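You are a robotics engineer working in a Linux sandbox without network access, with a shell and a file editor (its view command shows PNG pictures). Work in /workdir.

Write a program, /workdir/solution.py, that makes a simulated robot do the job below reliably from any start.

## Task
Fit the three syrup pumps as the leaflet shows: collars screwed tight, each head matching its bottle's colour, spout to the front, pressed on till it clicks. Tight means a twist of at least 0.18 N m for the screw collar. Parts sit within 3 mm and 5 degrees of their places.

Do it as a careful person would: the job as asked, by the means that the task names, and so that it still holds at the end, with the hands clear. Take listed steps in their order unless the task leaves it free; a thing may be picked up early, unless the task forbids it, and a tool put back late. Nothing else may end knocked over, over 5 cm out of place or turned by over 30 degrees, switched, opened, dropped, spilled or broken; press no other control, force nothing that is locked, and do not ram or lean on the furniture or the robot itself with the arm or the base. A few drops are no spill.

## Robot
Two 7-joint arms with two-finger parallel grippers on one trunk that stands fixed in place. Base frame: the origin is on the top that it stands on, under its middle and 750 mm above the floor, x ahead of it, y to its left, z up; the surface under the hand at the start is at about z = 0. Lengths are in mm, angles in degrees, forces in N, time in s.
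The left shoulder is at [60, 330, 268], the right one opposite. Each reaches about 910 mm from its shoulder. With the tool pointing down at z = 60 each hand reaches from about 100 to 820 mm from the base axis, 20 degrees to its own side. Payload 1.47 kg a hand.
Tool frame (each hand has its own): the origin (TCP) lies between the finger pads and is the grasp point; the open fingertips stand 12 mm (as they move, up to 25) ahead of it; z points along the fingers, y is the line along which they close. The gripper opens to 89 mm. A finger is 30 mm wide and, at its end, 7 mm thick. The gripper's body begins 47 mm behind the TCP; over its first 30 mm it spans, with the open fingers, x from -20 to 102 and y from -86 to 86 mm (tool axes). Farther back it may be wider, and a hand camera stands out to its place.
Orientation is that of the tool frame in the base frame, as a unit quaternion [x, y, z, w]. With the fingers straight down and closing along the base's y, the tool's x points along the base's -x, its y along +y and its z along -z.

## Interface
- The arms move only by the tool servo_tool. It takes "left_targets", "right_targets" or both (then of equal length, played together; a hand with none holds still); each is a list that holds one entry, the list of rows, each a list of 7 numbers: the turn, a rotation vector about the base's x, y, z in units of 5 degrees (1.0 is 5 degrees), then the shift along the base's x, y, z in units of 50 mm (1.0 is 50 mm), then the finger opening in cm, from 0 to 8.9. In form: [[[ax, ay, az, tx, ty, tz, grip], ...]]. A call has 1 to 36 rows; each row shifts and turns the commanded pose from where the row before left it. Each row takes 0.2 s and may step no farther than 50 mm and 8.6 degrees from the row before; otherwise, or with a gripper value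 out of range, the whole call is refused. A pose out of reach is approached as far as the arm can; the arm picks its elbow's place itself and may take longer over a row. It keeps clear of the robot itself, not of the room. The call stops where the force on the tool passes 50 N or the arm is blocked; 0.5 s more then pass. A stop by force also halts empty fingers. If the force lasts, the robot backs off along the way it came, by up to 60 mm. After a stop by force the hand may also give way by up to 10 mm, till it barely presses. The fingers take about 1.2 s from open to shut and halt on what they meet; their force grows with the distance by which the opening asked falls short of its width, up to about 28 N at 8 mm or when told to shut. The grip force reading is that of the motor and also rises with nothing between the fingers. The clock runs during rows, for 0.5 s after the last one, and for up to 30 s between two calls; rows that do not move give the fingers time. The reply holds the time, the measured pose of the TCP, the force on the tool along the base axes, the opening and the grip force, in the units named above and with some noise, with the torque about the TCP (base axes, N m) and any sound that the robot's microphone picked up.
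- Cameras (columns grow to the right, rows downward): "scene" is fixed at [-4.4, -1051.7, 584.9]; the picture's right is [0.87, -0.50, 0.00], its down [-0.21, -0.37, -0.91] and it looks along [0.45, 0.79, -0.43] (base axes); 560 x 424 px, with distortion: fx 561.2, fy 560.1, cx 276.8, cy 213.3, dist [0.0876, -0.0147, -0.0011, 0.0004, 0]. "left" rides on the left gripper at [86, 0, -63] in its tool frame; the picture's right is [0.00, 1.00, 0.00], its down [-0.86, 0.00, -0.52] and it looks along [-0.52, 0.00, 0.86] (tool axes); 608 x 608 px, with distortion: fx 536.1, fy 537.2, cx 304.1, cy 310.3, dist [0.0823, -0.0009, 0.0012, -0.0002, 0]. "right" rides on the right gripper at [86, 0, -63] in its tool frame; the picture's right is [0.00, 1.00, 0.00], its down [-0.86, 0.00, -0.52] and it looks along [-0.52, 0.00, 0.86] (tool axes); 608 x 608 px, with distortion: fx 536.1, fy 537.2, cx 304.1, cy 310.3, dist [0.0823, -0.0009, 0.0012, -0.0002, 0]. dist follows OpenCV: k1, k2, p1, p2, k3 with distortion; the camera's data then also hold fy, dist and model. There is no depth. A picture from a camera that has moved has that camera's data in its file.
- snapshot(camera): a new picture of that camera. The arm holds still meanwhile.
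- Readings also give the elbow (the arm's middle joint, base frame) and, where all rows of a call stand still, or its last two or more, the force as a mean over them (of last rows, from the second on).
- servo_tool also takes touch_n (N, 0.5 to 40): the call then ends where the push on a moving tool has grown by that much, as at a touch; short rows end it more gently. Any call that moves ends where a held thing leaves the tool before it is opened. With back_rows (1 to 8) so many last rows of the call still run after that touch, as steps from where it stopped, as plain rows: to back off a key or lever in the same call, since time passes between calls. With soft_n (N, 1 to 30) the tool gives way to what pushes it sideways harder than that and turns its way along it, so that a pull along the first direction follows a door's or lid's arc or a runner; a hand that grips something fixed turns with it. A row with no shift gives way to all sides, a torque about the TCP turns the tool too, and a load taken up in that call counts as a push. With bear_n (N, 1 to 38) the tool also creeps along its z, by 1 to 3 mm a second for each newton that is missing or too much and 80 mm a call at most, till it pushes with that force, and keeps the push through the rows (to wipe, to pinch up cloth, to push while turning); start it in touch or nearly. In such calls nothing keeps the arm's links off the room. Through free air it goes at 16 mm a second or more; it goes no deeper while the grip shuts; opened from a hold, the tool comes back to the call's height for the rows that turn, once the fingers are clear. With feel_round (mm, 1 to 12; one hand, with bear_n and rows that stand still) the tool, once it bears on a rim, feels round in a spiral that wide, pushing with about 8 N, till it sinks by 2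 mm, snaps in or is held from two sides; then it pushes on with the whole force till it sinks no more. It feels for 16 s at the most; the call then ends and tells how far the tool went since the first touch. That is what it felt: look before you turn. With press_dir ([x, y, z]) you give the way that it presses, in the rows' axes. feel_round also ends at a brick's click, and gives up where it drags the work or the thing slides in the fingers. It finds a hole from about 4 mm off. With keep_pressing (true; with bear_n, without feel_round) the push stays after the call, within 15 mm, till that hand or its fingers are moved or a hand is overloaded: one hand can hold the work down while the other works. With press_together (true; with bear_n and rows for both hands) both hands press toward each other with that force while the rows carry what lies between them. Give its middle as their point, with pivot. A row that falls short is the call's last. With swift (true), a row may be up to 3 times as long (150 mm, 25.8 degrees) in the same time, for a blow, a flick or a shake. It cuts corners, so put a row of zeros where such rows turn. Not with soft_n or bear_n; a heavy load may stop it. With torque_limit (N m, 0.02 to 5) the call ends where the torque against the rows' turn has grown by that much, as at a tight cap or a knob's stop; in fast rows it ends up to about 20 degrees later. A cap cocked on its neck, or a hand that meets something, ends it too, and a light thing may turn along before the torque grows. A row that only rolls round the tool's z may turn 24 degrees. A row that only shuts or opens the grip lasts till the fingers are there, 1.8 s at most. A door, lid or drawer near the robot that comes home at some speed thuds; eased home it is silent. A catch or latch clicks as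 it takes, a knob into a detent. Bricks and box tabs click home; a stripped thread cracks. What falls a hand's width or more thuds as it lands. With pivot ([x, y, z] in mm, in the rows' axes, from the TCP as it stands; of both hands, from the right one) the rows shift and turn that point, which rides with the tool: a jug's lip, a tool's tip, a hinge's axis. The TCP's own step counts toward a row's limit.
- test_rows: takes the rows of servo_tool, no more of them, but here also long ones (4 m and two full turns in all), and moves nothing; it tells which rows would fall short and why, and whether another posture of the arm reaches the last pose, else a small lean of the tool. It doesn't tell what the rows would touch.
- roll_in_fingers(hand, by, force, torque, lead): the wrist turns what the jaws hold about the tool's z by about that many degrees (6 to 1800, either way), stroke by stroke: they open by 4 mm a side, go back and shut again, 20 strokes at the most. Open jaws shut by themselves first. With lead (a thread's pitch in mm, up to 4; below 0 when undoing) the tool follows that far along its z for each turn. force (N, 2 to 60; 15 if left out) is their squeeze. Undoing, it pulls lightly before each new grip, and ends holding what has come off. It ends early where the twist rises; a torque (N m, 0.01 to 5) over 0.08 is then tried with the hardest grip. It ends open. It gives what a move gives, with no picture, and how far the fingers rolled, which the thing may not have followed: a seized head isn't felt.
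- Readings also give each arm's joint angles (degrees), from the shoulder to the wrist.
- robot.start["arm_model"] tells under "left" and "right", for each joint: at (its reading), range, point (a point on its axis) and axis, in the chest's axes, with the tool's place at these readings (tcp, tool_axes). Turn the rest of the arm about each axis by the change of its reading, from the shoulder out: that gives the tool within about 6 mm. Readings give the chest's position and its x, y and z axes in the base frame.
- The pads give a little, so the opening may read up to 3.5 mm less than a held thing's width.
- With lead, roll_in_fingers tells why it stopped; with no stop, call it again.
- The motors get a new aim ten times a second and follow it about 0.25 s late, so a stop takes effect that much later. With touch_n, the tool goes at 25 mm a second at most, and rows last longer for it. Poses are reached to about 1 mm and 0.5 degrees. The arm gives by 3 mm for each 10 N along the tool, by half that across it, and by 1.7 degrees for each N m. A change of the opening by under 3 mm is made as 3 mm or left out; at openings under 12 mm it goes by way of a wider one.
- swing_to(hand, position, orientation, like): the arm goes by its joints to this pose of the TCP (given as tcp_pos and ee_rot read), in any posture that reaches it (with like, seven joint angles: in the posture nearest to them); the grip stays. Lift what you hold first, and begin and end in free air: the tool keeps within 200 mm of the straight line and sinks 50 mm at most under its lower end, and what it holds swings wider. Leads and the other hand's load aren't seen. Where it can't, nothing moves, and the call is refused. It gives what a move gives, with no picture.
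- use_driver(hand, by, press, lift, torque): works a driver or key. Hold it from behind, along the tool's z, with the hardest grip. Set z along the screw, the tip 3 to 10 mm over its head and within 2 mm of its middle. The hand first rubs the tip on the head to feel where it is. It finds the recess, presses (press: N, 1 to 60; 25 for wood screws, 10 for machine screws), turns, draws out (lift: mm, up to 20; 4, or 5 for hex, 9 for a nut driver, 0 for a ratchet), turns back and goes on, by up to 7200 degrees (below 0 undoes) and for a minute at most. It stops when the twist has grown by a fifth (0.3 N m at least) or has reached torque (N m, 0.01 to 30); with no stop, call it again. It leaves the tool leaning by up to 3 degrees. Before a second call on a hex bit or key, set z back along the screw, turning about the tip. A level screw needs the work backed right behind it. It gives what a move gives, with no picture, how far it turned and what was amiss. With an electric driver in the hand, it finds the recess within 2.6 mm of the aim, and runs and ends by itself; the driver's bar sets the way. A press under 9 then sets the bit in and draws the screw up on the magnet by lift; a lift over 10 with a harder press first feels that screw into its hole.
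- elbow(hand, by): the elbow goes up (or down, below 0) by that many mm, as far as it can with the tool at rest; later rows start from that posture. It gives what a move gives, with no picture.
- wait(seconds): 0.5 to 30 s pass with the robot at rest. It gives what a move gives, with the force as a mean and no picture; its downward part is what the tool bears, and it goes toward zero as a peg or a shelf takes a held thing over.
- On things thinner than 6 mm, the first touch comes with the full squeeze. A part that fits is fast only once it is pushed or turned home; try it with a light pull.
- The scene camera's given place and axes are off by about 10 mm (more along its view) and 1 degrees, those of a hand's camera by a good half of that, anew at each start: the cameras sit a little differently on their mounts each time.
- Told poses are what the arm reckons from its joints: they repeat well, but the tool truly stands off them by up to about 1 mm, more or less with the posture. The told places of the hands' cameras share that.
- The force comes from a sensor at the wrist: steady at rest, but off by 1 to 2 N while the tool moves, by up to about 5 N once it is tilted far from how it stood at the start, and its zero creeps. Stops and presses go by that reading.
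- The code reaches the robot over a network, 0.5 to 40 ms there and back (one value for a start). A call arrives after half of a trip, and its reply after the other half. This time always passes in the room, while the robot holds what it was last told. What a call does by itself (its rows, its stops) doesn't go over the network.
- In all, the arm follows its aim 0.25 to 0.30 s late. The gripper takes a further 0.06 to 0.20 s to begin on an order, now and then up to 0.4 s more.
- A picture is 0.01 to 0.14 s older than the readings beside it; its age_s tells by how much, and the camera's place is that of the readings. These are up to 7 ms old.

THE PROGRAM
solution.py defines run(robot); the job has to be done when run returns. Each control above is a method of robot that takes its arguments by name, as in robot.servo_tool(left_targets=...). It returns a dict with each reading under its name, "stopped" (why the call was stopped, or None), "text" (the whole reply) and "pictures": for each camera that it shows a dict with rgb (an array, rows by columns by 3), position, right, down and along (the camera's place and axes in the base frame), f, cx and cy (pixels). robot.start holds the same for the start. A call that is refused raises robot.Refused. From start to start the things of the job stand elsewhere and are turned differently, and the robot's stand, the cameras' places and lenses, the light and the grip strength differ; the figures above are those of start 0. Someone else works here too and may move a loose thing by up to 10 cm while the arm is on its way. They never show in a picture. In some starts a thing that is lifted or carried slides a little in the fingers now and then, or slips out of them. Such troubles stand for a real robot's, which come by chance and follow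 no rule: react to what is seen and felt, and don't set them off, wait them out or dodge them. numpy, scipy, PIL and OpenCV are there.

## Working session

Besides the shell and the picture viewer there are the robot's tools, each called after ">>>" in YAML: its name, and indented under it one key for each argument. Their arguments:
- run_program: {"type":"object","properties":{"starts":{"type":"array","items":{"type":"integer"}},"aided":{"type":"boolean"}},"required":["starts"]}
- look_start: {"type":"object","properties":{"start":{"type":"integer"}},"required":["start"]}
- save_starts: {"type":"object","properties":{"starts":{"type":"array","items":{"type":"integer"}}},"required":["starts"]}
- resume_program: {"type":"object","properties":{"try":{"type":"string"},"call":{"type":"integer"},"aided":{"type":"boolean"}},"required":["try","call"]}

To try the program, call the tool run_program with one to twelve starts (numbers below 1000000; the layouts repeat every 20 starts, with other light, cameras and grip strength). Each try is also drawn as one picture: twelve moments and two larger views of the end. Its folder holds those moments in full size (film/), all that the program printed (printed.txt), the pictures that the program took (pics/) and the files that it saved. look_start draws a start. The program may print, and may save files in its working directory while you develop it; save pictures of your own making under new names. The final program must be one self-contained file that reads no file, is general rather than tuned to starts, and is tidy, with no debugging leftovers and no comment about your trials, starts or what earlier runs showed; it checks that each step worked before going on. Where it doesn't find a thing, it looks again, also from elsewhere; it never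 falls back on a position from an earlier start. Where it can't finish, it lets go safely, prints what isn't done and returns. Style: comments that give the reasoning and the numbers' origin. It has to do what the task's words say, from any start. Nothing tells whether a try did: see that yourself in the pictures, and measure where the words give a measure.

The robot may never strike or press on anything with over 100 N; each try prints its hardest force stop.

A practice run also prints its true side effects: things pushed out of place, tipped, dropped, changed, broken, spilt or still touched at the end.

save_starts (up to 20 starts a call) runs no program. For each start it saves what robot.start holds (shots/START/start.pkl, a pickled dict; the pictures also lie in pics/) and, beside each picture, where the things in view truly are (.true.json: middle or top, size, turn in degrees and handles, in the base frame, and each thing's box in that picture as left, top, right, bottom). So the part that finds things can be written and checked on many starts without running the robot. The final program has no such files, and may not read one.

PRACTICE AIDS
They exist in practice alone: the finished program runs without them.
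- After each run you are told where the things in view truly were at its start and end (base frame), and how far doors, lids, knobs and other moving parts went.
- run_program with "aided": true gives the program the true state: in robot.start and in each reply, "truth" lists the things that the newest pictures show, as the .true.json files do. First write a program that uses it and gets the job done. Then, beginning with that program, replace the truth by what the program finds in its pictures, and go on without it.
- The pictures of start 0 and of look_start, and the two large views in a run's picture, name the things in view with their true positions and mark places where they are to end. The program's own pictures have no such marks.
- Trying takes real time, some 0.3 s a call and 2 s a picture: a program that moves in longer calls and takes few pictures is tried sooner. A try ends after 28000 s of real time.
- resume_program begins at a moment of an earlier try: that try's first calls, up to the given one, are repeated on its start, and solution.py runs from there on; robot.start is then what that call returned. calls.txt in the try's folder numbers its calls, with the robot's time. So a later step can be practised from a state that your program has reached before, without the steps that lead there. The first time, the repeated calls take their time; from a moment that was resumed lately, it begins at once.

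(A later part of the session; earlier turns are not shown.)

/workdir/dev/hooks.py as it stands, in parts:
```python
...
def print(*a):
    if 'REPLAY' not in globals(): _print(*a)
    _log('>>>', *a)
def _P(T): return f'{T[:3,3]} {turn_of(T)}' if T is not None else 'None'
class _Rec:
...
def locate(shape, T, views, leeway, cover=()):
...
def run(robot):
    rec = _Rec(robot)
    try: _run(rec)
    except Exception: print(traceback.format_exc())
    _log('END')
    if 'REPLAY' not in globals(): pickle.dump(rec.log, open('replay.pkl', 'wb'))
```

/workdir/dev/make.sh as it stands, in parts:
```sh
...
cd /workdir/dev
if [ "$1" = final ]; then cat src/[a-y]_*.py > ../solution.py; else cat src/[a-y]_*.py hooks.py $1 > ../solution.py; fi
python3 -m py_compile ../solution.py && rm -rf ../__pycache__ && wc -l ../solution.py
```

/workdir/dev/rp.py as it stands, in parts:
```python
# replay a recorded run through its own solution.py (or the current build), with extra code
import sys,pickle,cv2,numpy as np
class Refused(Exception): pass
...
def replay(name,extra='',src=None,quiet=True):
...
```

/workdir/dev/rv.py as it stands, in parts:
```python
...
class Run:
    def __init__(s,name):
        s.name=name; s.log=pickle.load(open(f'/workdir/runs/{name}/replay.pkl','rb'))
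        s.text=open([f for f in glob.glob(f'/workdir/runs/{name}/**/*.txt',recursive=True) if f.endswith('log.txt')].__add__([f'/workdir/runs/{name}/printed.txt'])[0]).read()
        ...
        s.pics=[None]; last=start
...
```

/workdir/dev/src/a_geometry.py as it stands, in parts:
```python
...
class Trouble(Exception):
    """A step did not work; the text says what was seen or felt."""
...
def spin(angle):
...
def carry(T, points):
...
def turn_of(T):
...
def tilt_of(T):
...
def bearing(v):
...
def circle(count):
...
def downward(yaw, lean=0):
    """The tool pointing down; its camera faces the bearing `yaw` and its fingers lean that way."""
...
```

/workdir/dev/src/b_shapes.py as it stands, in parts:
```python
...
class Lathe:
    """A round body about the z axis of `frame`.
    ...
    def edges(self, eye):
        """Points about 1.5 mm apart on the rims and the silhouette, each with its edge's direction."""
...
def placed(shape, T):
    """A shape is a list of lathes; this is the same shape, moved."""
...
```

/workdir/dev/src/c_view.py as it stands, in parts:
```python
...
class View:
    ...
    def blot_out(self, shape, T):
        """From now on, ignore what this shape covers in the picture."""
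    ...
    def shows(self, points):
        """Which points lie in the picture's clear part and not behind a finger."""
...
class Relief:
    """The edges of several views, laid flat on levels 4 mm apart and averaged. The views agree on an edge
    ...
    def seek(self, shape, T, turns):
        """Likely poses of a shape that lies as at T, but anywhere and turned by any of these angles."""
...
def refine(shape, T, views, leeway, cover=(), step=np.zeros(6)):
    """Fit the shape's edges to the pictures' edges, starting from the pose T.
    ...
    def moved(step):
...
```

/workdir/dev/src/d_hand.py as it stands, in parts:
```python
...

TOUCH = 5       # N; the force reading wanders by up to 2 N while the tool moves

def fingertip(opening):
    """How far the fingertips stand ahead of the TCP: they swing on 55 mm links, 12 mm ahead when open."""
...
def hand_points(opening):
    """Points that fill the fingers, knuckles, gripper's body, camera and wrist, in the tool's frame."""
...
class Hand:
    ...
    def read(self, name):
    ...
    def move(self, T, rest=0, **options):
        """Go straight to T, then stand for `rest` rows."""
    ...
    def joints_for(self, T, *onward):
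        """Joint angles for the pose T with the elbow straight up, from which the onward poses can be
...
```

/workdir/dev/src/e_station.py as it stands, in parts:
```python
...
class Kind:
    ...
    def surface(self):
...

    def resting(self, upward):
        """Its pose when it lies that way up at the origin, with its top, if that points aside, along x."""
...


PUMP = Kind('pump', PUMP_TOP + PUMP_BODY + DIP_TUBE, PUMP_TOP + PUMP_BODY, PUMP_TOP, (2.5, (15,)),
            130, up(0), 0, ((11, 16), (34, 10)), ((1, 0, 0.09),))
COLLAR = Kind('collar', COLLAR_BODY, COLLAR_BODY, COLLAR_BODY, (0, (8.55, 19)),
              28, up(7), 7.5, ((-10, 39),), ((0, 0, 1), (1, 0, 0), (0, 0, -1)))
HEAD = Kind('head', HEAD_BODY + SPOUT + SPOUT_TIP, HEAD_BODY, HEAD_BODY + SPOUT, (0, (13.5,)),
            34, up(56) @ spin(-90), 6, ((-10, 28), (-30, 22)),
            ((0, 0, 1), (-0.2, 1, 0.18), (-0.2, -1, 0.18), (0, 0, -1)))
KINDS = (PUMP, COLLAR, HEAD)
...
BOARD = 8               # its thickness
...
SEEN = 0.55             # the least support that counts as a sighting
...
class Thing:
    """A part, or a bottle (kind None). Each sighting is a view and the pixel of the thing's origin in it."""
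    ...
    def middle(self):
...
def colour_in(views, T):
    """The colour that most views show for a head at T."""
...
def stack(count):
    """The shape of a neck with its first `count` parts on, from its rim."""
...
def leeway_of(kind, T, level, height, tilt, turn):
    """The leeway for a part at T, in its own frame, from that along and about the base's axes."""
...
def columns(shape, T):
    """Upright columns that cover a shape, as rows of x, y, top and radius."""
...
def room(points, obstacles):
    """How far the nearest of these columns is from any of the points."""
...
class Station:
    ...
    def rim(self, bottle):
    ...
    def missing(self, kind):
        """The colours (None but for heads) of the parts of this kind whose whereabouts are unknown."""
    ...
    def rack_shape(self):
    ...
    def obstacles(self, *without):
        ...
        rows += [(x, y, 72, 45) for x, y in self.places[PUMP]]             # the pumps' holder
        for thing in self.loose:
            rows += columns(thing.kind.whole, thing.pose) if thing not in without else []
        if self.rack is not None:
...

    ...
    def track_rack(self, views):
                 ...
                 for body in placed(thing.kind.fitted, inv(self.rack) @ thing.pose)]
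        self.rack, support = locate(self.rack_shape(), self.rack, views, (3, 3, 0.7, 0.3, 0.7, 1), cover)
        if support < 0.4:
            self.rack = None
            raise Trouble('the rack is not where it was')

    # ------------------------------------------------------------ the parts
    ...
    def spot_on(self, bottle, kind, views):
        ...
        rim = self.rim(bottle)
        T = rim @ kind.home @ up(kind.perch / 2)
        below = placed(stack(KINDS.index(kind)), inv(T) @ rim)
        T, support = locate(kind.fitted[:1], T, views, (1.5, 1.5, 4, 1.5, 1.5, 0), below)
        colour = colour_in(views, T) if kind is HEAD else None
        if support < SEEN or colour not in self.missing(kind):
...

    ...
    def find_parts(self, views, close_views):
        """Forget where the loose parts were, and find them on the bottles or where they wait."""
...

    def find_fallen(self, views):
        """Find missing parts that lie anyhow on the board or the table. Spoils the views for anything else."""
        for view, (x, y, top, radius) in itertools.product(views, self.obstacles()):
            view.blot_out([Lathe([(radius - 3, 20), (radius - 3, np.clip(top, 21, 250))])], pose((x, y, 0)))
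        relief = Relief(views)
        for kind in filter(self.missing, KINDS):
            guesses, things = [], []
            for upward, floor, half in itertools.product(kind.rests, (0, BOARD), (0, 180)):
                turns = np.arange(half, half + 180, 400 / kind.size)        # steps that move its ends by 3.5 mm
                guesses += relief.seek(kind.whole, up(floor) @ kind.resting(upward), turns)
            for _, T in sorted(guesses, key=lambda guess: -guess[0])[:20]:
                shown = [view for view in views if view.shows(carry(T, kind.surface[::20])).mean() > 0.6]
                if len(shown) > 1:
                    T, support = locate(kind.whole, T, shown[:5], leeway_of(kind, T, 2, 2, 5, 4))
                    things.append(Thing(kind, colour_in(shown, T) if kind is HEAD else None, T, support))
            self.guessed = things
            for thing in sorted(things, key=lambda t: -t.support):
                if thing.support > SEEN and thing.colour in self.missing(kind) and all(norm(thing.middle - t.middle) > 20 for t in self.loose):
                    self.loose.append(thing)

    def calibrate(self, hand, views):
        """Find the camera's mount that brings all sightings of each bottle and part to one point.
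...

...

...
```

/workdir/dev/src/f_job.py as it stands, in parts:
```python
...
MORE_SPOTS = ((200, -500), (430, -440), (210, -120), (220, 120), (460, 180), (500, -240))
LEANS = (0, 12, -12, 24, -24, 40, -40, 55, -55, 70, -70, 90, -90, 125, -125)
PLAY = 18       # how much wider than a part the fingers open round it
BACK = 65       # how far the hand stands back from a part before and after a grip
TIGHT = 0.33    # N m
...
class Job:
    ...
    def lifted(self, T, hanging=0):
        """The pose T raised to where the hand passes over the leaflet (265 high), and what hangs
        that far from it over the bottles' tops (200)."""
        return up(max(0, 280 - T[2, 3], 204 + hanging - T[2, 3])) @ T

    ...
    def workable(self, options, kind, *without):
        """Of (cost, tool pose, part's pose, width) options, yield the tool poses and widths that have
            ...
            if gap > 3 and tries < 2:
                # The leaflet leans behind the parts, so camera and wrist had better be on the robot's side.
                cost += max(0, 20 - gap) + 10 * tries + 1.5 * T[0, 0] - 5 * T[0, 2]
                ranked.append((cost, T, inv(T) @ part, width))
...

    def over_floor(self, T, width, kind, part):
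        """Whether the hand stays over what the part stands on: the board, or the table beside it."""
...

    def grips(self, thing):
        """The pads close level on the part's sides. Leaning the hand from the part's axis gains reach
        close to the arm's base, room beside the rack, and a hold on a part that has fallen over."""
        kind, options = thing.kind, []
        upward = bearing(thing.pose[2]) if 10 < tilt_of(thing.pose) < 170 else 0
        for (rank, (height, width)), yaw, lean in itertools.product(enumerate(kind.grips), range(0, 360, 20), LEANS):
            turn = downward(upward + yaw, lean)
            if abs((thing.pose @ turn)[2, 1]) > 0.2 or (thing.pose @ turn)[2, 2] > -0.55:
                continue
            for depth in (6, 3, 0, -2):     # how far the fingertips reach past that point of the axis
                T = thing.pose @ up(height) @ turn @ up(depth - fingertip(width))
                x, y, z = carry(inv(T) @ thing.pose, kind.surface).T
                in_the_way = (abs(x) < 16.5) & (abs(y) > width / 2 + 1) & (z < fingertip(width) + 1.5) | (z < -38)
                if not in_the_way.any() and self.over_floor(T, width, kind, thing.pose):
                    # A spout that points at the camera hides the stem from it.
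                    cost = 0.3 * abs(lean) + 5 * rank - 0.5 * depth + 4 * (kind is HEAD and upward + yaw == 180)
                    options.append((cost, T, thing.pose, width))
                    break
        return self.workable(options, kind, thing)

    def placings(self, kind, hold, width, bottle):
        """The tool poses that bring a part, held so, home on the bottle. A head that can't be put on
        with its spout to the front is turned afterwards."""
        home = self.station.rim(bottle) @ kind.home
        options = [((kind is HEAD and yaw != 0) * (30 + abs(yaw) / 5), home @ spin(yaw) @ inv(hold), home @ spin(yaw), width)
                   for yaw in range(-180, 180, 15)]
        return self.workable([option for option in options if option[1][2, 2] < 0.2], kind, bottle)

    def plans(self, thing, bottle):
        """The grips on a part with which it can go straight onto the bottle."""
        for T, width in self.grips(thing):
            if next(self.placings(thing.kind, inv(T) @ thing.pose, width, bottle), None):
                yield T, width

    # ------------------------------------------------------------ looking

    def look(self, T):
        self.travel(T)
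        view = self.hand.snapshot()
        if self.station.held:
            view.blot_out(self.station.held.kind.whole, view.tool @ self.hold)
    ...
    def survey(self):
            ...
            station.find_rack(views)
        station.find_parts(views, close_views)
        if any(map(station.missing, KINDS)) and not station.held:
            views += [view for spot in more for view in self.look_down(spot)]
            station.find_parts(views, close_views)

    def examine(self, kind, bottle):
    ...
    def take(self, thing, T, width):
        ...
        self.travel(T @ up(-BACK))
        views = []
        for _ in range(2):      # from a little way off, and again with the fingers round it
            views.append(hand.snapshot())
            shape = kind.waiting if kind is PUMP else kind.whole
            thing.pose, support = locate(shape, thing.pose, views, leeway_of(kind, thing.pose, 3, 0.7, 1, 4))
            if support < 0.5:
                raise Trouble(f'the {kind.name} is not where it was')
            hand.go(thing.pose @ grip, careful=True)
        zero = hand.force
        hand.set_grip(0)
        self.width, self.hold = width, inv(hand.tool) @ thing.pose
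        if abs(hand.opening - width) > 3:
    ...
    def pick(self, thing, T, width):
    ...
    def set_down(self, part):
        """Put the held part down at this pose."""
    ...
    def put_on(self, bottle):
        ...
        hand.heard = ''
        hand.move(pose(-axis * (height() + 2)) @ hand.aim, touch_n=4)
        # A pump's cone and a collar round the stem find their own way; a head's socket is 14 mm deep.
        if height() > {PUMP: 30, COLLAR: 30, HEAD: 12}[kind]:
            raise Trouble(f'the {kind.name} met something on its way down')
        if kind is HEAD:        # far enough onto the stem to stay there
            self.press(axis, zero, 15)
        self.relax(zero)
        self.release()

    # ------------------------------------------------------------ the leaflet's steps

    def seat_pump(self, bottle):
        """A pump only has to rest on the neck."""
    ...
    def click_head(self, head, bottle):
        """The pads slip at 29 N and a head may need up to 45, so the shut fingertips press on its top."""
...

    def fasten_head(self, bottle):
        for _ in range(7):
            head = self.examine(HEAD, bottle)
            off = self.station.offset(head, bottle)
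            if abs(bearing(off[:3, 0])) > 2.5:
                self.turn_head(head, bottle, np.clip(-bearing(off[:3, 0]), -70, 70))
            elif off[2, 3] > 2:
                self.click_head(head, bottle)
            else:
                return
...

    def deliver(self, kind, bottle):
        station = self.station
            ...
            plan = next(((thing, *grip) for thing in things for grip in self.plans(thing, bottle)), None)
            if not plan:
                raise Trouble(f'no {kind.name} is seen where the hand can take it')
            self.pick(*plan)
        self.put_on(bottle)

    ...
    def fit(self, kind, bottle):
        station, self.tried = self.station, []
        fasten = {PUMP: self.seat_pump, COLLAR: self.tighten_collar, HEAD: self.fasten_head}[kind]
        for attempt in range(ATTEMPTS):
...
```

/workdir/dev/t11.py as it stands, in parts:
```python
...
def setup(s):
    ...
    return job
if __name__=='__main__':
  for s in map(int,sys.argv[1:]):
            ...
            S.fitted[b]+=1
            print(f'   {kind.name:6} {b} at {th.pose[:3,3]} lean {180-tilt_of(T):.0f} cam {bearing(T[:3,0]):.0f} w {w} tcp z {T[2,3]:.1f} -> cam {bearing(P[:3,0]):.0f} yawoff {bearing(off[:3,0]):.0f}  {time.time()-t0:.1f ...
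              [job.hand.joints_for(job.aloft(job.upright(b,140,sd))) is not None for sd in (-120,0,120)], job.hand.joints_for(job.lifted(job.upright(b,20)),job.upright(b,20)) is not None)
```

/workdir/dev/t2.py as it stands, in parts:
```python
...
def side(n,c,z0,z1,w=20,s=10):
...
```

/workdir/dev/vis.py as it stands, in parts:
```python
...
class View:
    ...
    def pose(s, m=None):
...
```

```bash
cd /workdir/dev; python3 - <<'E'
def edit(p,*pairs):
    s=open(p).read()
    for a,b in pairs:
        assert s.count(a)==1,(p,a,s.count(a))
        s=s.replace(a,b)
    open(p,'w').write(s)

s=open('src/e_station.py').read()
a=s.index('    def find_fallen'); b=s.index('    def calibrate(self')
s=s[:a]+'''    def find_fallen(self, views):
        """Find missing parts that lie anyhow on the board or the table. All else is blotted out of the views."""
        for view, (x, y, top, radius) in itertools.product(views, self.obstacles()):
            view.blot_out([Lathe([(radius - 3, 20), (radius - 3, np.clip(top, 21, 250))])], pose((x, y, 0)))
        relief = Relief(views)
        for kind in filter(self.missing, KINDS):
            guesses, things = [], []
            for upward, floor, half in itertools.product(kind.rests, (0, BOARD), (0, 180)):
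                turns = np.arange(half, half + 180, 400 / kind.size)        # steps that move its ends by 3.5 mm
                guesses += relief.seek(kind.whole, up(floor) @ kind.resting(upward), turns)
            for _, T in sorted(guesses, key=lambda guess: -guess[0]):
                shown = [view for view in views if view.shows(carry(T, kind.surface[::20])).mean() > 0.6][:5]
                colour = colour_in(shown, T) if kind is HEAD else None
                if shown and colour in self.missing(kind) and len(things) < 20:
                    things.append(Thing(kind, colour, *locate(kind.whole, T, shown, leeway_of(kind, T, 2, 2, 5, 4))))
            for thing in sorted(things, key=lambda t: -t.support):
                apart = all(norm(thing.middle - other.middle) > 20 for other in self.loose)
                if thing.support > SEEN and thing.colour in self.missing(kind) and apart:
                    self.loose.append(thing)

'''+s[b:]
open('src/e_station.py','w').write(s)
edit('src/e_station.py',
("28, up(7), 7.5, ((-10, 39),),","28, up(7), 7.5, ((-10, 39), (-17, 39)),"),
("((-10, 28), (-30, 22)),","((-10, 28), (-30, 22), (-22, 22)),"),
('''        for thing in self.loose:
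            rows += columns(''','''        if self.places[PUMP]:       # the leaflet leans back at 60 degrees beyond the board's other end
            span = np.arange(max(y for _, y in self.places[PUMP]) - 350, -720, -45)
            rows += [(520 + 30 * i, y, 53 * (i + 1), 40) for i in range(5) for y in span]
        for thing in self.loose:
            rows += columns('''),
('''        self.rack, support = locate(self.rack_shape(), self.rack, views, (3, 3, 0.7, 0.3, 0.7, 1), cover)
        if support < 0.4:
            self.rack = None
            raise Trouble('the rack is not where it was')
''','''        # A leaning hand's camera may show too little of the rack: a neck has some 150 edge points.
        if sum(len(view.edges(self.rack_shape(), self.rack, cover)[0]) for view in views) > 100:
            self.rack, support = locate(self.rack_shape(), self.rack, views, (3, 3, 0.7, 0.3, 0.7, 1), cover)
            if support < 0.35:
                self.rack = None
                raise Trouble('the rack is not where it was')
'''),
('''        T = rim @ kind.home @ up(kind.perch / 2)
        below = placed(stack(KINDS.index(kind)), inv(T) @ rim)
        T, support = locate(kind.fitted[:1], T, views, (1.5, 1.5, 4, 1.5, 1.5, 0), below)
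''','''        T, support = None, 0
        # Second guess: it is caught on the pump's flange or stem, off centre and askew.
        for height, leeway in ((kind.perch / 2, (1.5, 1.5, 4, 1.5, 1.5, 0)), (13, (2, 2, 3, 5, 5, 0))):
            if support < 0.65:
                start = rim @ kind.home @ up(height)
                below = placed(stack(KINDS.index(kind)), inv(start) @ rim)
                T, support = max((T, support), locate(kind.fitted[:1], start, views, leeway, below), key=lambda fit: fit[1])
'''))

edit('src/f_job.py',
("LEANS = (0, 12, -12, 24, -24, 40, -40, 55, -55, 70, -70, 90, -90, 125, -125)","LEANS = [0] + [side * lean for lean in (12, 24, 40, 55, 70, 90, 120, 130, 140) for side in (1, -1)]"),
('''        """The pose T raised to where the hand passes over the leaflet (265 high), and what hangs
        that far from it over the bottles' tops (200)."""
        return up(max(0, 280 - T[2, 3], 204 + hanging - T[2, 3])) @ T''',
'''        """The pose T raised to where the hand passes over the leaflet (265 high), and what hangs
        that far from it over the bottles' tops (200)."""
        return up(max(0, 268 - carry(T, hand_points(89))[:, 2].min(), 204 + hanging - T[2, 3])) @ T'''),
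('''                # The leaflet leans behind the parts, so camera and wrist had better be on the robot's side.
''','''                # Only what is known is an obstacle, so camera and wrist had better be on the robot's side.
'''),
('''            if abs((thing.pose @ turn)[2, 1]) > 0.2 or (thing.pose @ turn)[2, 2] > -0.55:
                continue
            for depth in (6, 3, 0, -2):     # how far the fingertips reach past that point of the axis
                T = thing.pose @ up(height) @ turn @ up(depth - fingertip(width))
                x, y, z = carry(inv(T) @ thing.pose, kind.surface).T
                in_the_way = (abs(x) < 16.5) & (abs(y) > width / 2 + 1) & (z < fingertip(width) + 1.5) | (z < -38)
                if not in_the_way.any() and self.over_floor(T, width, kind, thing.pose):''',
'''            if abs((thing.pose @ turn)[2, 1]) > 0.2 or (thing.pose @ turn)[2, 2] > -0.45:
                continue
            for depth in (6, 3, 0, -2):     # how far the fingertips reach past that point of the axis
                T = thing.pose @ up(height) @ turn @ up(depth - fingertip(width))
                if kind.can_be_held(inv(T) @ thing.pose, width) and self.over_floor(T, width, kind, thing.pose):'''),
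('''    def plans(self''','''    def layings(self, thing, hold, width):
        """The tool poses that lay a part, held so, on its side where some part waited before."""
        kind, options, obstacles = thing.kind, [], self.station.obstacles(thing)
        places = {tuple(10 * np.round(place / 10)) for place in self.station.places[COLLAR] + self.station.places[HEAD]}
        for place, yaw, lean in itertools.product(places, range(0, 360, 30), range(-60, 61, 6)):
            part = pose(turn=turn_of(downward(yaw, lean) @ hold))
            if 75 < tilt_of(part) < 102:
                part[:3, 3] = *place, BOARD - carry(part, kind.surface)[:, 2].min()
                T, space = part @ inv(hold), room(part[None, :3, 3], obstacles)
                # Any higher, it would stand on its spout and tumble.
                if space > 50 and part[2, 3] < BOARD + 24 and self.over_floor(T, width, kind, part):
                    options.append((0.3 * abs(tilt_of(part) - 85) - 0.2 * min(space, 100), T, part, width))
        return self.workable(options, kind, thing)

    def plans(self'''),
('''            station.find_parts(views, close_views)

''','''            station.find_parts(views, close_views)
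            if any(map(station.missing, KINDS)):
                station.find_fallen(views)

'''),
('''            thing.pose, support = locate(shape, thing.pose, views, leeway_of(kind, thing.pose, 3, 0.7, 1, 4))
            if support < 0.5:
                raise''','''            thing.pose = locate(shape, thing.pose, views, leeway_of(kind, thing.pose, 3, 0.7 * slack, slack, 4))[0]
            # The newest picture has to bear this out by itself: the part may just have been moved.
            if refine(shape, thing.pose, views[-1:], (0.3,) * 6)[1] < 0.5:
                raise'''),
('''        views = []
        for _ in range(2): ''','''        views, slack = [], 1 if tilt_of(thing.pose) < 5 else 3
        for _ in range(2): '''),
('''        hand.move(pose(-axis * (height() + 2)) @ hand.aim, touch_n=4)
        # A pump's cone and a collar round the stem find their own way; a head's socket is 14 mm deep.
        if height() > {PUMP: 30, COLLAR: 30, HEAD: 12}[kind]:
            raise Trouble(f'the {kind.name} met something on its way down')
''','''        hand.move(pose(-axis * (height() + 2)) @ hand.aim, touch_n=4)
        # A pump's cone finds its own way. A collar or a head has only 1 mm of play, and catches on the
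        # pump's flange or stem 12 to 15 mm over home; it is then tried round about that spot.
        caught, over = 30 if kind is PUMP else 11.2, pose(2.5 * axis) @ hand.aim
        for nudge in [*1.3 * circle(6), *2.6 * circle(9)]:
            if caught < height() < 20:
                hand.move(pose(2.5 * axis) @ hand.aim)
                hand.move(pose(nudge) @ over, rest=1)
                hand.move(pose(-axis * (height() + 2)) @ hand.aim, touch_n=4)
        if height() > caught:
            raise Trouble(f'the {kind.name} met something on its way down')
'''),
('''    def deliver(self''','''    def turn_over(self, thing):
        """No grip takes an upside-down part to its bottle, so lay it on its side first."""
        for T, width in self.grips(thing):
            if next(self.layings(thing, inv(T) @ thing.pose, width), None):
                self.pick(thing, T, width)
                T, _ = next(self.layings(thing, self.hold, width), (None, None))
                self.set_down(thing.pose if T is None else T @ self.hold)
                raise Trouble(f'the {thing.kind.name} had to be laid down anew')

    def deliver(self'''),
('''            if not plan:
                raise''','''            if not plan:
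                for thing in things:
                    self.turn_over(thing)
                raise'''),
('''        zero = hand.force
        hand.move(over @ up(10), touch_n=3)
''','''        zero, hand.heard = hand.force, ''
        hand.move(over @ up(10), touch_n=3)
'''),
('''    def fasten_head(self, bottle):
        for _ in range(7):
''','''    def fasten_head(self, bottle):
        pressed = 'snap' in self.hand.heard
        for _ in range(7):
'''),
('''            elif off[2, 3] > 2:
                self.click_head(head, bottle)
''','''            elif off[2, 3] > 2 or not pressed:
                self.click_head(head, bottle)
                pressed = True
'''),
("        station, self.tried = self.station, []\n","        station, self.tried, self.hand.heard = self.station, [], ''\n"),
)
edit('src/e_station.py',
('''    def resting(self''','''    def can_be_held(self, hold, width):
        """Whether, at this pose in the tool's frame, the pads (30 mm wide) lie on 4 mm or more of its
        sides, with nothing else of it in the way of the fingers or the palm."""
        x, y, z = carry(hold, self.surface).T
        if ((abs(x) < 16.5) & (abs(y) > width / 2 + 1) & (z < fingertip(width) + 1.5) | (z < -38)).any():
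            return False
        heights = self.surface[abs(norm(self.surface[:, :2], axis=1) - width / 2) < 0.3, 2]
        x, _, z = carry(hold, np.outer(heights, (0, 0, 1))).T
        held = heights[(abs(x) < 14) & (z < fingertip(width) - 2)]
        return len(held) > 0 and np.ptp(held) >= 4

    def resting(self'''))
edit('hooks.py',
("    if 'REPLAY' not in globals(): pickle.dump(rec.log, open('replay.pkl', 'wb'))","""    if 'REPLAY' not in globals():
        b = pickle.dumps(rec.log)
        for i in range(0, len(b), 30000000): open(f'replay.{i // 30000000:02d}', 'wb').write(b[i:i + 30000000])"""))
edit('rv.py',("s.log=pickle.load(open(f'/workdir/runs/{name}/replay.pkl','rb'))","s.log=pickle.loads(b''.join(open(f,'rb').read() for f in sorted(glob.glob(f'/workdir/runs/{name}/replay.*'))))"))
edit('rp.py',("s.log=pickle.load(open(f'/workdir/runs/{name}/replay.pkl','rb'))","s.log=pickle.loads(b''.join(open(f,'rb').read() for f in sorted(glob.glob(f'/workdir/runs/{name}/replay.*'))))"),("import sys,","import sys,glob,"))
E
sed -i 's/^STARTS=.*/STARTS=(23,25,27,30,33,34,35)/' dd.py
cat > t20.py <<'E'
# offline: plans for fallen parts at the recorded drop places
exec(open('/workdir/dev/t11.py').read().split("if __name__")[0])
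rng=np.random.default_rng(int(sys.argv[1]))
CASES=[(0,HEAD,(137,-110),0),(0,HEAD,(163,-411),8),(3,COLLAR,(213,108),8),(3,HEAD,(262,-25),8),(5,PUMP,(622,135),0),(5,HEAD,(385,-369),8),(5,HEAD,(256,-237),8),
 (6,HEAD,(286,-92),8),(7,HEAD,(615,-182),0),(7,COLLAR,(299,-152),8),(7,HEAD,(470,-206),0),(13,COLLAR,(260,19),8),(13,HEAD,(86,-172),0),(15,HEAD,(317,-102),8),(15,COLLAR,(216,-48),8),
 (17,COLLAR,(248,-200),8),(18,COLLAR,(147,-138),0),(19,HEAD,(540,-186),0),(4,PUMP,(250,-20),8),(11,PUMP,(300,-200),8)]
for s,kind,xy,floor in CASES[int(sys.argv[1])::2]:
  for upward in [r for r in kind.rests if r[2]!=1 and r[1]>=0]:
    job=setup(s); S=job.station
    for t in S.loose:
        if t.kind is not PUMP: S.places[t.kind].append(t.pose[:2,3])
    n=KINDS.index(kind); b=int(rng.integers(3)); S.fitted=[n+1 if i<b else n for i in range(3)]
    S.loose=[t for t in S.loose if KINDS.index(t.kind)>n or t.kind is kind and t.colour is not None and t.colour>b]
    th=Thing(kind,b if kind is HEAD else None,pose((0,0,floor))@spin(rng.uniform(0,360))@kind.resting(upward)); th.pose[:2,3]+=xy-th.middle[:2]; 
    gap=room(carry(th.pose,kind.surface),S.obstacles()); S.loose.append(th)
    t0=time.time(); plan=next(job.plans(th,b),None); head=f'{s:2} {kind.name:6} b{b} {xy} tilt {tilt_of(th.pose):.0f} gap {gap:.0f}:'
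    def G(T,w): h=inv(th.pose)@T; return f'w {w} lean {180-tilt_of(h):.0f} off-vertical {180-tilt_of(T):.0f} cam {"up" if T[2,0]>0 else "down"}'
    if plan:
        T,w=plan; P,_=next(job.placings(kind,inv(T)@th.pose,w,b)); off=inv(S.rim(b)@kind.home)@P@inv(T)@th.pose
        print(head,G(T,w),'-> cam',"up" if P[2,0]>0 else "down",f'yawoff {bearing(off[:3,0]):.0f}',job.hand.joints_for(P).round(),f'{time.time()-t0:.0f}s',flush=True); continue
    for T,w in job.grips(th):
        L=next(job.layings(th,inv(T)@th.pose,w),None)
        if L: print(head,'TURN',G(T,w),'-> tilt %.0f'%tilt_of(L[0]@inv(T)@th.pose),'offv %.0f'%(180-tilt_of(L[0])),L[0][:3,3].round(),f'{time.time()-t0:.0f}s',flush=True); break
    else: print(head,'NO PLAN, grips:',len(list(job.grips(th))),f'{time.time()-t0:.0f}s',flush=True)
E
export OMP_NUM_THREADS=1 OPENBLAS_NUM_THREADS=1; timeout 550 python3 t20.py 0 > /tmp/a.txt 2>&1 & timeout 550 python3 t20.py 1 > /tmp/b.txt 2>&1; wait; cat /tmp/a.txt /tmp/b.txt | cut -c1-190
```

```text
 0 head   b2 (137, -110) tilt 80 gap 148: w 22 lean 70 off-vertical 10 cam down -> cam up yawoff 0 [ -23.   -4.    0.  150.   59.   86. -150.] 1s
 0 head   b1 (137, -110) tilt 180 gap 139: TURN w 22 lean 140 off-vertical 40 cam down -> tilt 98 offv 42 [214. -70.  41.] 4s
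 3 collar b0 (213, 108) tilt 90 gap 24: w 39 lean 55 off-vertical 35 cam up -> cam down yawoff -90 [ 68.   4.   0. 138. -81.  51. -48.] 1s
 3 collar b0 (213, 108) tilt 180 gap 26: TURN w 39 lean 120 off-vertical 60 cam up -> tilt 84 offv 36 [211.  30.  45.] 6s
 5 pump   b1 (622, 135) tilt 85 gap 176: w 10 lean 55 off-vertical 30 cam down -> cam up yawoff -90 [ 55. -30.   0. 165. -85.  41. 121.] 1s
 5 head   b1 (256, -237) tilt 80 gap 50: NO PLAN, grips: 0 0s
 5 head   b1 (256, -237) tilt 180 gap 59: NO PLAN, grips: 4 3s
 7 head   b2 (615, -182) tilt 80 gap -32: NO PLAN, grips: 0 0s
 7 head   b1 (615, -182) tilt 180 gap -17: NO PLAN, grips: 0 2s
 7 head   b2 (470, -206) tilt 80 gap -19: NO PLAN, grips: 0 0s
 7 head   b2 (470, -206) tilt 180 gap -12: NO PLAN, grips: 0 2s
13 head   b0 (86, -172) tilt 80 gap 62: NO PLAN, grips: 0 1s
13 head   b0 (86, -172) tilt 180 gap 71: TURN w 22 lean 140 off-vertical 40 cam down -> tilt 98 offv 42 [184. -20.  41.] 2s
15 collar b0 (216, -48) tilt 90 gap 112: w 39 lean 70 off-vertical 20 cam up -> cam down yawoff -135 [ 76.  10.   0. 140. -95.  64. -32.] 1s
15 collar b0 (216, -48) tilt 180 gap 111: TURN w 39 lean 120 off-vertical 60 cam up -> tilt 84 offv 36 [191. -50.  45.] 6s
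18 collar b0 (147, -138) tilt 90 gap 128: NO PLAN, grips: 0 1s
18 collar b0 (147, -138) tilt 180 gap 121: TURN w 39 lean 140 off-vertical 40 cam down -> tilt 92 offv 48 [ 201. -120.   45.] 5s
 4 pump   b1 (250, -20) tilt 85 gap 25: NO PLAN, grips: 0 0s
 0 head   b1 (163, -411) tilt 80 gap 47: NO PLAN, grips: 0 0s
 0 head   b1 (163, -411) tilt 180 gap 48: TURN w 22 lean 140 off-vertical 40 cam down -> tilt 98 offv 42 [214. -70.  41.] 3s
 3 head   b2 (262, -25) tilt 80 gap 33: NO PLAN, grips: 0 0s
 3 head   b2 (262, -25) tilt 180 gap 36: TURN w 22 lean 120 off-vertical 60 cam up -> tilt 96 offv 24 [202.  30.  42.] 2s
 5 head   b0 (385, -369) tilt 80 gap 15: NO PLAN, grips: 0 0s
 5 head   b2 (385, -369) tilt 180 gap 64: TURN w 22 lean 120 off-vertical 60 cam up -> tilt 96 offv 24 [ 182. -100.   42.] 2s
 6 head   b0 (286, -92) tilt 80 gap 12: NO PLAN, grips: 0 0s
 6 head   b0 (286, -92) tilt 180 gap 13: TURN w 22 lean 140 off-vertical 40 cam down -> tilt 98 offv 42 [184. -30.  41.] 2s
 7 collar b2 (299, -152) tilt 90 gap 13: NO PLAN, grips: 0 1s
 7 collar b0 (299, -152) tilt 180 gap 15: TURN w 39 lean 130 off-vertical 50 cam up -> tilt 94 offv 36 [212. -20.  43.] 5s
13 collar b0 (260, 19) tilt 90 gap 31: TURN w 39 lean 130 off-vertical 40 cam up -> tilt 82 offv 48 [190. -20.  40.] 4s
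13 collar b1 (260, 19) tilt 180 gap 32: TURN w 39 lean 130 off-vertical 50 cam up -> tilt 94 offv 36 [192. -20.  43.] 5s
Traceback (most recent call last):
  File "/workdir/dev/t20.py", line 20, in <module>
    print(head,G(T,w),'-> cam',"up" if P[2,0]>0 else "down",f'yawoff {bearing(off[:3,0]):.0f}',job.hand.joints_for(P).round(),f'{time.time()-t0:.0f}s',flush=True); continue
                                                                                               ^^^^^^^^^^^^^^^^^^^^^^^^^^^^
AttributeError: 'NoneType' object has no attribute 'round'
```

```bash
cd /workdir/dev; cat > ed.py <<'E'
def edit(p,*pairs):
    s=open(p).read()
    for a,b in pairs:
        assert s.count(a)==1,(p,a,s.count(a))
        s=s.replace(a,b)
    open(p,'w').write(s)
E
python3 - <<'E'
from ed import edit
edit('src/e_station.py',
("((-10, 39), (-17, 39)),","((-10, 39),),"),
("((-10, 28), (-30, 22), (-22, 22)),","((-10, 28), (-24, 22)),"),
('''        if ((abs(x) < 16.5) & (abs(y) > width / 2 + 1) & (z < fingertip(width) + 1.5) | (z < -38)).any():
''','''        beside = abs(y) - width / 2
        if ((abs(x) < 16.5) & (1 < beside) & (beside < PLAY / 2 + 17) & (z < fingertip(width) + 1.5) | (z < -38)).any():
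'''))
edit('src/f_job.py',
("LEANS = [0] + [side * lean for lean in (12, 24, 40, 55, 70, 90, 120, 130, 140) for side in (1, -1)]","LEANS = [0] + [side * lean for lean in (12, 24, *range(40, 150, 10)) for side in (1, -1)]"),
("PLAY = 18       # how much wider than a part the fingers open round it\n",""),
('''            for depth in (6, 3, 0, -2):     # how far the fingertips reach past that point of the axis
                T = thing.pose @ up(height) @ turn @ up(depth - fingertip(width))''',
'''            # The pads may shift along the axis, and the fingertips reach this deep past it.
            for shift, depth in itertools.product((0, -3, 3, -6, 6, -8), (6, 3, 0)):
                T = thing.pose @ up(height + shift) @ turn @ up(depth - fingertip(width))'''),
("cost = 0.3 * abs(lean) + 5 * rank - 0.5 * depth","cost = 0.3 * abs(lean) + 5 * rank - 0.5 * depth + 0.2 * abs(shift)"),
)
edit('src/d_hand.py',("TOUCH = 5 ","PLAY = 18       # how much wider than a part the fingers open round it\nTOUCH = 5 "))
edit('t20.py',("job.hand.joints_for(P).round()","job.hand.joints_for(job.lifted(P),P).round()"))
E
export OMP_NUM_THREADS=1 OPENBLAS_NUM_THREADS=1; timeout 550 python3 t20.py 0 > /tmp/a.txt 2>&1 & timeout 550 python3 t20.py 1 > /tmp/b.txt 2>&1; wait; cat /tmp/a.txt /tmp/b.txt | cut -c1-190
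```

```text
 0 head   b2 (137, -110) tilt 80 gap 148: w 22 lean 60 off-vertical 20 cam down -> cam up yawoff 0 [ -22.  -25.    0.  145.   53.   92. -127.] 1s
 0 head   b1 (137, -110) tilt 180 gap 139: TURN w 22 lean 140 off-vertical 40 cam down -> tilt 98 offv 42 [214. -70.  39.] 4s
 3 collar b0 (213, 108) tilt 90 gap 24: w 39 lean 50 off-vertical 40 cam up -> cam down yawoff -90 [ 68. -13.   0. 129. -57.  58. -81.] 1s
 3 collar b0 (213, 108) tilt 180 gap 26: TURN w 39 lean 120 off-vertical 60 cam up -> tilt 84 offv 36 [212.  30.  45.] 4s
 5 pump   b1 (622, 135) tilt 85 gap 176: w 10 lean 60 off-vertical 25 cam down -> cam up yawoff -90 [ 61. -44.   0. 162. -72.  51. 103.] 1s
 5 head   b1 (256, -237) tilt 80 gap 50: NO PLAN, grips: 0 1s
 5 head   b1 (256, -237) tilt 180 gap 59: TURN w 22 lean 130 off-vertical 50 cam up -> tilt 94 offv 36 [ 182. -100.   39.] 5s
 7 head   b2 (615, -182) tilt 80 gap -32: NO PLAN, grips: 0 1s
 7 head   b1 (615, -182) tilt 180 gap -17: NO PLAN, grips: 0 3s
 7 head   b2 (470, -206) tilt 80 gap -19: NO PLAN, grips: 0 1s
 7 head   b2 (470, -206) tilt 180 gap -12: NO PLAN, grips: 0 3s
13 head   b0 (86, -172) tilt 80 gap 62: w 22 lean 100 off-vertical 20 cam up -> cam up yawoff -120 [ 86.   1.   0. 133. -87. 108. 133.] 1s
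13 head   b0 (86, -172) tilt 180 gap 71: TURN w 22 lean 140 off-vertical 40 cam down -> tilt 98 offv 42 [184. -20.  39.] 3s
15 collar b0 (216, -48) tilt 90 gap 112: w 39 lean 60 off-vertical 30 cam up -> cam down yawoff -135 [ 73. -15.   0. 133. -70.  59. -74.] 1s
15 collar b0 (216, -48) tilt 180 gap 111: TURN w 39 lean 120 off-vertical 60 cam up -> tilt 84 offv 36 [192. -50.  45.] 4s
18 collar b0 (147, -138) tilt 90 gap 128: TURN w 39 lean 100 off-vertical 10 cam down -> tilt 88 offv 12 [ 216. -120.   45.] 3s
18 collar b0 (147, -138) tilt 180 gap 121: TURN w 39 lean 140 off-vertical 40 cam down -> tilt 92 offv 48 [ 199. -120.   44.] 4s
 4 pump   b1 (250, -20) tilt 85 gap 25: NO PLAN, grips: 0 1s
 0 head   b1 (163, -411) tilt 80 gap 47: NO PLAN, grips: 0 1s
 0 head   b1 (163, -411) tilt 180 gap 48: TURN w 22 lean 140 off-vertical 40 cam down -> tilt 98 offv 42 [214. -70.  39.] 4s
 3 head   b2 (262, -25) tilt 80 gap 33: NO PLAN, grips: 0 1s
 3 head   b2 (262, -25) tilt 180 gap 36: TURN w 22 lean 120 off-vertical 60 cam up -> tilt 96 offv 24 [202.  30.  42.] 4s
 5 head   b0 (385, -369) tilt 80 gap 15: NO PLAN, grips: 0 1s
 5 head   b2 (385, -369) tilt 180 gap 64: TURN w 22 lean 120 off-vertical 60 cam up -> tilt 96 offv 24 [ 182. -100.   42.] 3s
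 6 head   b0 (286, -92) tilt 80 gap 12: NO PLAN, grips: 0 1s
 6 head   b0 (286, -92) tilt 180 gap 13: TURN w 22 lean 130 off-vertical 50 cam up -> tilt 94 offv 36 [182. -30.  39.] 3s
 7 collar b2 (299, -152) tilt 90 gap 13: NO PLAN, grips: 0 1s
 7 collar b0 (299, -152) tilt 180 gap 15: TURN w 39 lean 130 off-vertical 50 cam up -> tilt 88 offv 42 [ 200. -120.   43.] 4s
13 collar b0 (260, 19) tilt 90 gap 31: TURN w 39 lean 120 off-vertical 30 cam up -> tilt 84 offv 36 [199. -20.  43.] 3s
13 collar b1 (260, 19) tilt 180 gap 32: TURN w 39 lean 130 off-vertical 50 cam up -> tilt 88 offv 42 [190. -20.  43.] 4s
15 head   b2 (317, -102) tilt 80 gap 76: w 22 lean 70 off-vertical 10 cam up -> cam down yawoff -90 [ 18. -20.   0. 140.  94.  39.  68.] 1s
15 head   b0 (317, -102) tilt 180 gap 76: TURN w 22 lean 130 off-vertical 50 cam up -> tilt 94 offv 36 [182. -50.  39.] 4s
17 collar b0 (248, -200) tilt 90 gap 90: TURN w 39 lean 100 off-vertical 10 cam up -> tilt 88 offv 12 [ 244. -210.   45.] 4s
17 collar b0 (248, -200) tilt 180 gap 91: TURN w 39 lean 140 off-vertical 40 cam down -> tilt 92 offv 48 [ 203. -195.   44.] 4s
19 head   b2 (540, -186) tilt 80 gap 4: NO PLAN, grips: 0 1s
19 head   b2 (540, -186) tilt 180 gap 11: NO PLAN, grips: 0 3s
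11 pump   b2 (300, -200) tilt 85 gap -4: NO PLAN, grips: 0 1s
```

```bash
cd /workdir/dev; python3 - <<'E'
from ed import edit
s=open('src/e_station.py').read()
a=s.index('    def can_be_held'); b=s.index('    def resting(self')
s=s[:a]+'''    def can_be_held(self, hold, width):
        """Whether, at this pose in the tool's frame, it lies well on the pads (30 mm wide), with nothing
        else of it in the way of the open fingers or the palm."""
        x, y, z = carry(hold, self.surface).T
        beside, ahead = abs(y) - width / 2, z - fingertip(width)
        in_the_way = (abs(x) < 16.5) & (ahead < 1.5) & (1 < beside) & (beside < PLAY / 2 + 17) | (z < -38)
        return not in_the_way.any() and np.sum((abs(x) < 13) & (ahead < -4) & (abs(beside) < 0.3)) >= 6

'''+s[b:]
s=s.replace("((11, 16), (34, 10))","((11, 16), (34, 10), (-14, 22.8))")
open('src/e_station.py','w').write(s)
s=open('src/f_job.py').read()
a=s.index('    def grips(self'); b=s.index('    # ------------------------------------------------------------ looking')
s=s[:a]+'''    def grips(self, thing):
        """The pads close level on the part's sides. Leaning the hand from the part's axis gains reach
        close to the arm's base, room beside the rack, and a hold on a part that has fallen over.
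        Such a part can also be taken by its ends, to get it out of a tight place."""
        kind, options = thing.kind, []
        upward = bearing(thing.pose[2]) if 10 < tilt_of(thing.pose) < 170 else 0
        yaws, length = upward + np.arange(0, 360, 20), np.ptp(kind.surface[:, 2])
        # A spout that points at the camera (yaw 180) hides the stem from it.
        ways = [(0.3 * abs(lean) + 5 * rank + 4 * (kind is HEAD and yaw == 180), downward(yaw, lean), *grip)
                for (rank, grip), yaw, lean in itertools.product(enumerate(kind.grips), yaws, LEANS)]
        ways += [(50, spin(yaw + 10) @ pose(turn=(roll, 0, 0)), -length / 2, length)
                 for yaw in yaws for roll in (90, -90) if kind is not PUMP]
        for cost, turn, height, width in ways:
            if abs((thing.pose @ turn)[2, 1]) > 0.25 or (thing.pose @ turn)[2, 2] > -0.45:
                continue
            # The pads may shift along the axis, and the fingertips reach this deep past it.
            for shift, depth in itertools.product((0, -3, 3, -6, 6, -8), (6, 3, 0)):
                T = thing.pose @ up(height + shift) @ turn @ up(depth - fingertip(width))
                if kind.can_be_held(inv(T) @ thing.pose, width) and self.over_floor(T, width, kind, thing.pose):
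                    options.append((cost + 0.2 * abs(shift) - 0.5 * depth, T, thing.pose, width))
                    break
        return self.workable(options, kind, thing)

    def placings(self, kind, hold, width, bottle):
        """The tool poses that bring a part, held so, home on the bottle. A head that can't be put on
        with its spout to the front is turned afterwards."""
        home, options = self.station.rim(bottle) @ kind.home, []
        for yaw in range(-180, 180, 15):
            T = home @ spin(yaw) @ inv(hold)
            if T[2, 2] < 0.2 and abs(T[2, 1]) < 0.3:
                options.append(((kind is HEAD and yaw != 0) * (30 + abs(yaw) / 5), T, home @ spin(yaw), width))
        return self.workable(options, kind, bottle)

    def plans(self, thing, bottle):
        """The grips on a part with which it can go straight onto the bottle."""
        for T, width in self.grips(thing):
            if next(self.placings(thing.kind, inv(T) @ thing.pose, width, bottle), None):
                yield T, width

    def better_place(self, thing, hold, width, bottle):
        """A pose in which a part, held so, can be set down, upright or on its side, where some part waited
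        before, and from which it can then go straight onto the bottle; or None."""
        kind, options, obstacles = thing.kind, [], self.station.obstacles(thing)
        places = {tuple(10 * np.round(place / 10)) for place in self.station.places[COLLAR] + self.station.places[HEAD]}
        for place, yaw, lean in itertools.product(places, range(0, 360, 40), range(-60, 61, 6)):
            part = pose(turn=turn_of(downward(yaw, lean) @ hold))
            part[:3, 3] = *place, BOARD - carry(part, kind.surface)[:, 2].min()
            T, tilt = part @ inv(hold), tilt_of(part)
            # A head that lay any higher would stand on its spout and tumble.
            if (tilt < 4 and kind is not PUMP or 75 < tilt < 102 and part[2, 3] < BOARD + 24):
                space = room(carry(part, kind.surface[::20]), obstacles)
                if space > 30 and self.over_floor(T, width, kind, part):
                    options.append((0.3 * min(tilt, 10 + abs(tilt - 85)) - 0.2 * min(space, 100), T, part, width))
        for T, _ in itertools.islice(self.workable(options, kind, thing), 0, 24, 3):
            if next(self.plans(Thing(kind, thing.colour, T @ hold), bottle), None):
                return T @ hold
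        return None

'''+s[b:]
a=s.index('    def turn_over(self'); b=s.index('    def deliver(self')
s=s[:a]+'''    def shift(self, thing, bottle):
        """Move a part that is upside down or hemmed in, so that no grip takes it to its bottle."""
        for T, width in itertools.islice(self.grips(thing), 40):
            part = self.better_place(thing, inv(T) @ thing.pose, width, bottle)
            if part is not None:
                tool = part @ inv(thing.pose) @ T
                self.pick(thing, T, width)
                self.set_down(tool @ self.hold)
                raise Trouble(f'the {thing.kind.name} had to be laid down elsewhere first')

'''+s[b:]
s=s.replace("self.turn_over(thing)","self.shift(thing, bottle)")
open('src/f_job.py','w').write(s)
s=open('t20.py').read()
a=s.index('    for T,w in job.grips(th):')
s=s[:a]+'''    for k,(T,w) in enumerate(itertools.islice(job.grips(th),40)):
        L=job.better_place(th,inv(T)@th.pose,w,b)
        if L is not None: print(head,'SHIFT',k,G(T,w),'-> tilt %.0f'%tilt_of(L),'offv %.0f'%(180-tilt_of(L@inv(th.pose)@T)),L[:3,3].round(),f'{time.time()-t0:.0f}s',flush=True); break
    else: print(head,'NO PLAN, grips:',len(list(job.grips(th))),f'{time.time()-t0:.0f}s',flush=True)
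'''
open('t20.py','w').write(s)
E
export OMP_NUM_THREADS=1 OPENBLAS_NUM_THREADS=1; timeout 570 python3 t20.py 0 > /tmp/a.txt 2>&1 & timeout 570 python3 t20.py 1 > /tmp/b.txt 2>&1; wait; cat /tmp/a.txt /tmp/b.txt | cut -c1-170
```

```text
 0 head   b2 (137, -110) tilt 80 gap 148: w 22 lean 60 off-vertical 20 cam down -> cam up yawoff 0 [ -22.  -25.    0.  145.   53.   92. -127.] 1s
 0 head   b1 (137, -110) tilt 180 gap 139: SHIFT 6 w 22 lean 140 off-vertical 40 cam down -> tilt 98 offv 42 [250. -70.  22.] 4s
 3 collar b0 (213, 108) tilt 90 gap 24: w 39 lean 50 off-vertical 40 cam up -> cam down yawoff -90 [ 68. -13.   0. 129. -57.  58. -81.] 1s
 3 collar b0 (213, 108) tilt 180 gap 26: SHIFT 0 w 39 lean 120 off-vertical 60 cam up -> tilt 84 offv 36 [240.  30.  29.] 4s
 5 pump   b1 (622, 135) tilt 85 gap 176: w 10 lean 60 off-vertical 25 cam down -> cam up yawoff -90 [ 61. -44.   0. 162. -72.  51. 103.] 1s
 5 head   b1 (256, -237) tilt 80 gap 50: NO PLAN, grips: 0 1s
 5 head   b1 (256, -237) tilt 180 gap 59: SHIFT 3 w 22 lean 130 off-vertical 50 cam up -> tilt 94 offv 36 [ 220. -100.   22.] 4s
 7 head   b2 (615, -182) tilt 80 gap -32: NO PLAN, grips: 0 1s
 7 head   b1 (615, -182) tilt 180 gap -17: NO PLAN, grips: 0 2s
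 7 head   b2 (470, -206) tilt 80 gap -19: NO PLAN, grips: 0 1s
 7 head   b2 (470, -206) tilt 180 gap -12: NO PLAN, grips: 0 2s
13 head   b0 (86, -172) tilt 80 gap 62: SHIFT 0 w 26.0 lean 90 off-vertical 22 cam down -> tilt 90 offv 6 [ 220. -100.   32.] 4s
13 head   b0 (86, -172) tilt 180 gap 71: SHIFT 0 w 22 lean 140 off-vertical 40 cam down -> tilt 98 offv 42 [220. -20.  22.] 3s
15 collar b0 (216, -48) tilt 90 gap 112: w 39 lean 60 off-vertical 30 cam up -> cam down yawoff -135 [ 73. -15.   0. 133. -70.  59. -74.] 1s
15 collar b0 (216, -48) tilt 180 gap 111: SHIFT 0 w 39 lean 120 off-vertical 60 cam up -> tilt 84 offv 36 [220. -50.  29.] 4s
18 collar b0 (147, -138) tilt 90 gap 128: SHIFT 0 w 39 lean 100 off-vertical 10 cam down -> tilt 88 offv 12 [ 230. -120.   28.] 3s
18 collar b0 (147, -138) tilt 180 gap 121: SHIFT 0 w 39 lean 140 off-vertical 40 cam down -> tilt 92 offv 48 [ 230. -120.   27.] 4s
 4 pump   b1 (250, -20) tilt 85 gap 25: NO PLAN, grips: 6 4s
 0 head   b1 (163, -411) tilt 80 gap 47: NO PLAN, grips: 0 1s
 0 head   b1 (163, -411) tilt 180 gap 48: SHIFT 3 w 22 lean 140 off-vertical 40 cam down -> tilt 98 offv 42 [ 250. -150.   22.] 3s
 3 head   b2 (262, -25) tilt 80 gap 33: NO PLAN, grips: 0 1s
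 3 head   b2 (262, -25) tilt 180 gap 36: SHIFT 0 w 22 lean 130 off-vertical 50 cam up -> tilt 94 offv 36 [240.  30.  22.] 4s
 5 head   b0 (385, -369) tilt 80 gap 15: SHIFT 0 w 26.0 lean 90 off-vertical 22 cam down -> tilt 90 offv 30 [ 220. -100.   29.] 7s
 5 head   b2 (385, -369) tilt 180 gap 64: SHIFT 0 w 22 lean 130 off-vertical 50 cam up -> tilt 94 offv 36 [ 220. -100.   22.] 4s
 6 head   b0 (286, -92) tilt 80 gap 12: SHIFT 0 w 26.0 lean 90 off-vertical 22 cam down -> tilt 90 offv 18 [220. -30.  22.] 3s
 6 head   b0 (286, -92) tilt 180 gap 13: SHIFT 0 w 22 lean 130 off-vertical 50 cam up -> tilt 94 offv 36 [220. -30.  22.] 3s
 7 collar b2 (299, -152) tilt 90 gap 13: NO PLAN, grips: 0 1s
 7 collar b0 (299, -152) tilt 180 gap 15: SHIFT 0 w 39 lean 130 off-vertical 50 cam up -> tilt 88 offv 42 [ 230. -120.   28.] 4s
13 collar b0 (260, 19) tilt 90 gap 31: SHIFT 0 w 39 lean 120 off-vertical 30 cam up -> tilt 84 offv 36 [220. -20.  29.] 3s
13 collar b1 (260, 19) tilt 180 gap 32: SHIFT 0 w 39 lean 130 off-vertical 50 cam up -> tilt 88 offv 42 [ 220. -100.   28.] 4s
15 head   b2 (317, -102) tilt 80 gap 76: w 22 lean 70 off-vertical 10 cam up -> cam down yawoff -90 [ 18. -20.   0. 140.  94.  39.  68.] 1s
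15 head   b0 (317, -102) tilt 180 gap 76: SHIFT 0 w 22 lean 130 off-vertical 50 cam up -> tilt 94 offv 36 [220. -50.  22.] 3s
17 collar b0 (248, -200) tilt 90 gap 90: NO PLAN, grips: 8 73s
17 collar b0 (248, -200) tilt 180 gap 91: SHIFT 0 w 39 lean 140 off-vertical 40 cam down -> tilt 86 offv 54 [ 240. -100.   29.] 8s
19 head   b2 (540, -186) tilt 80 gap 4: NO PLAN, grips: 0 1s
19 head   b2 (540, -186) tilt 180 gap 11: NO PLAN, grips: 0 2s
11 pump   b2 (300, -200) tilt 85 gap -4: NO PLAN, grips: 1 2s
```

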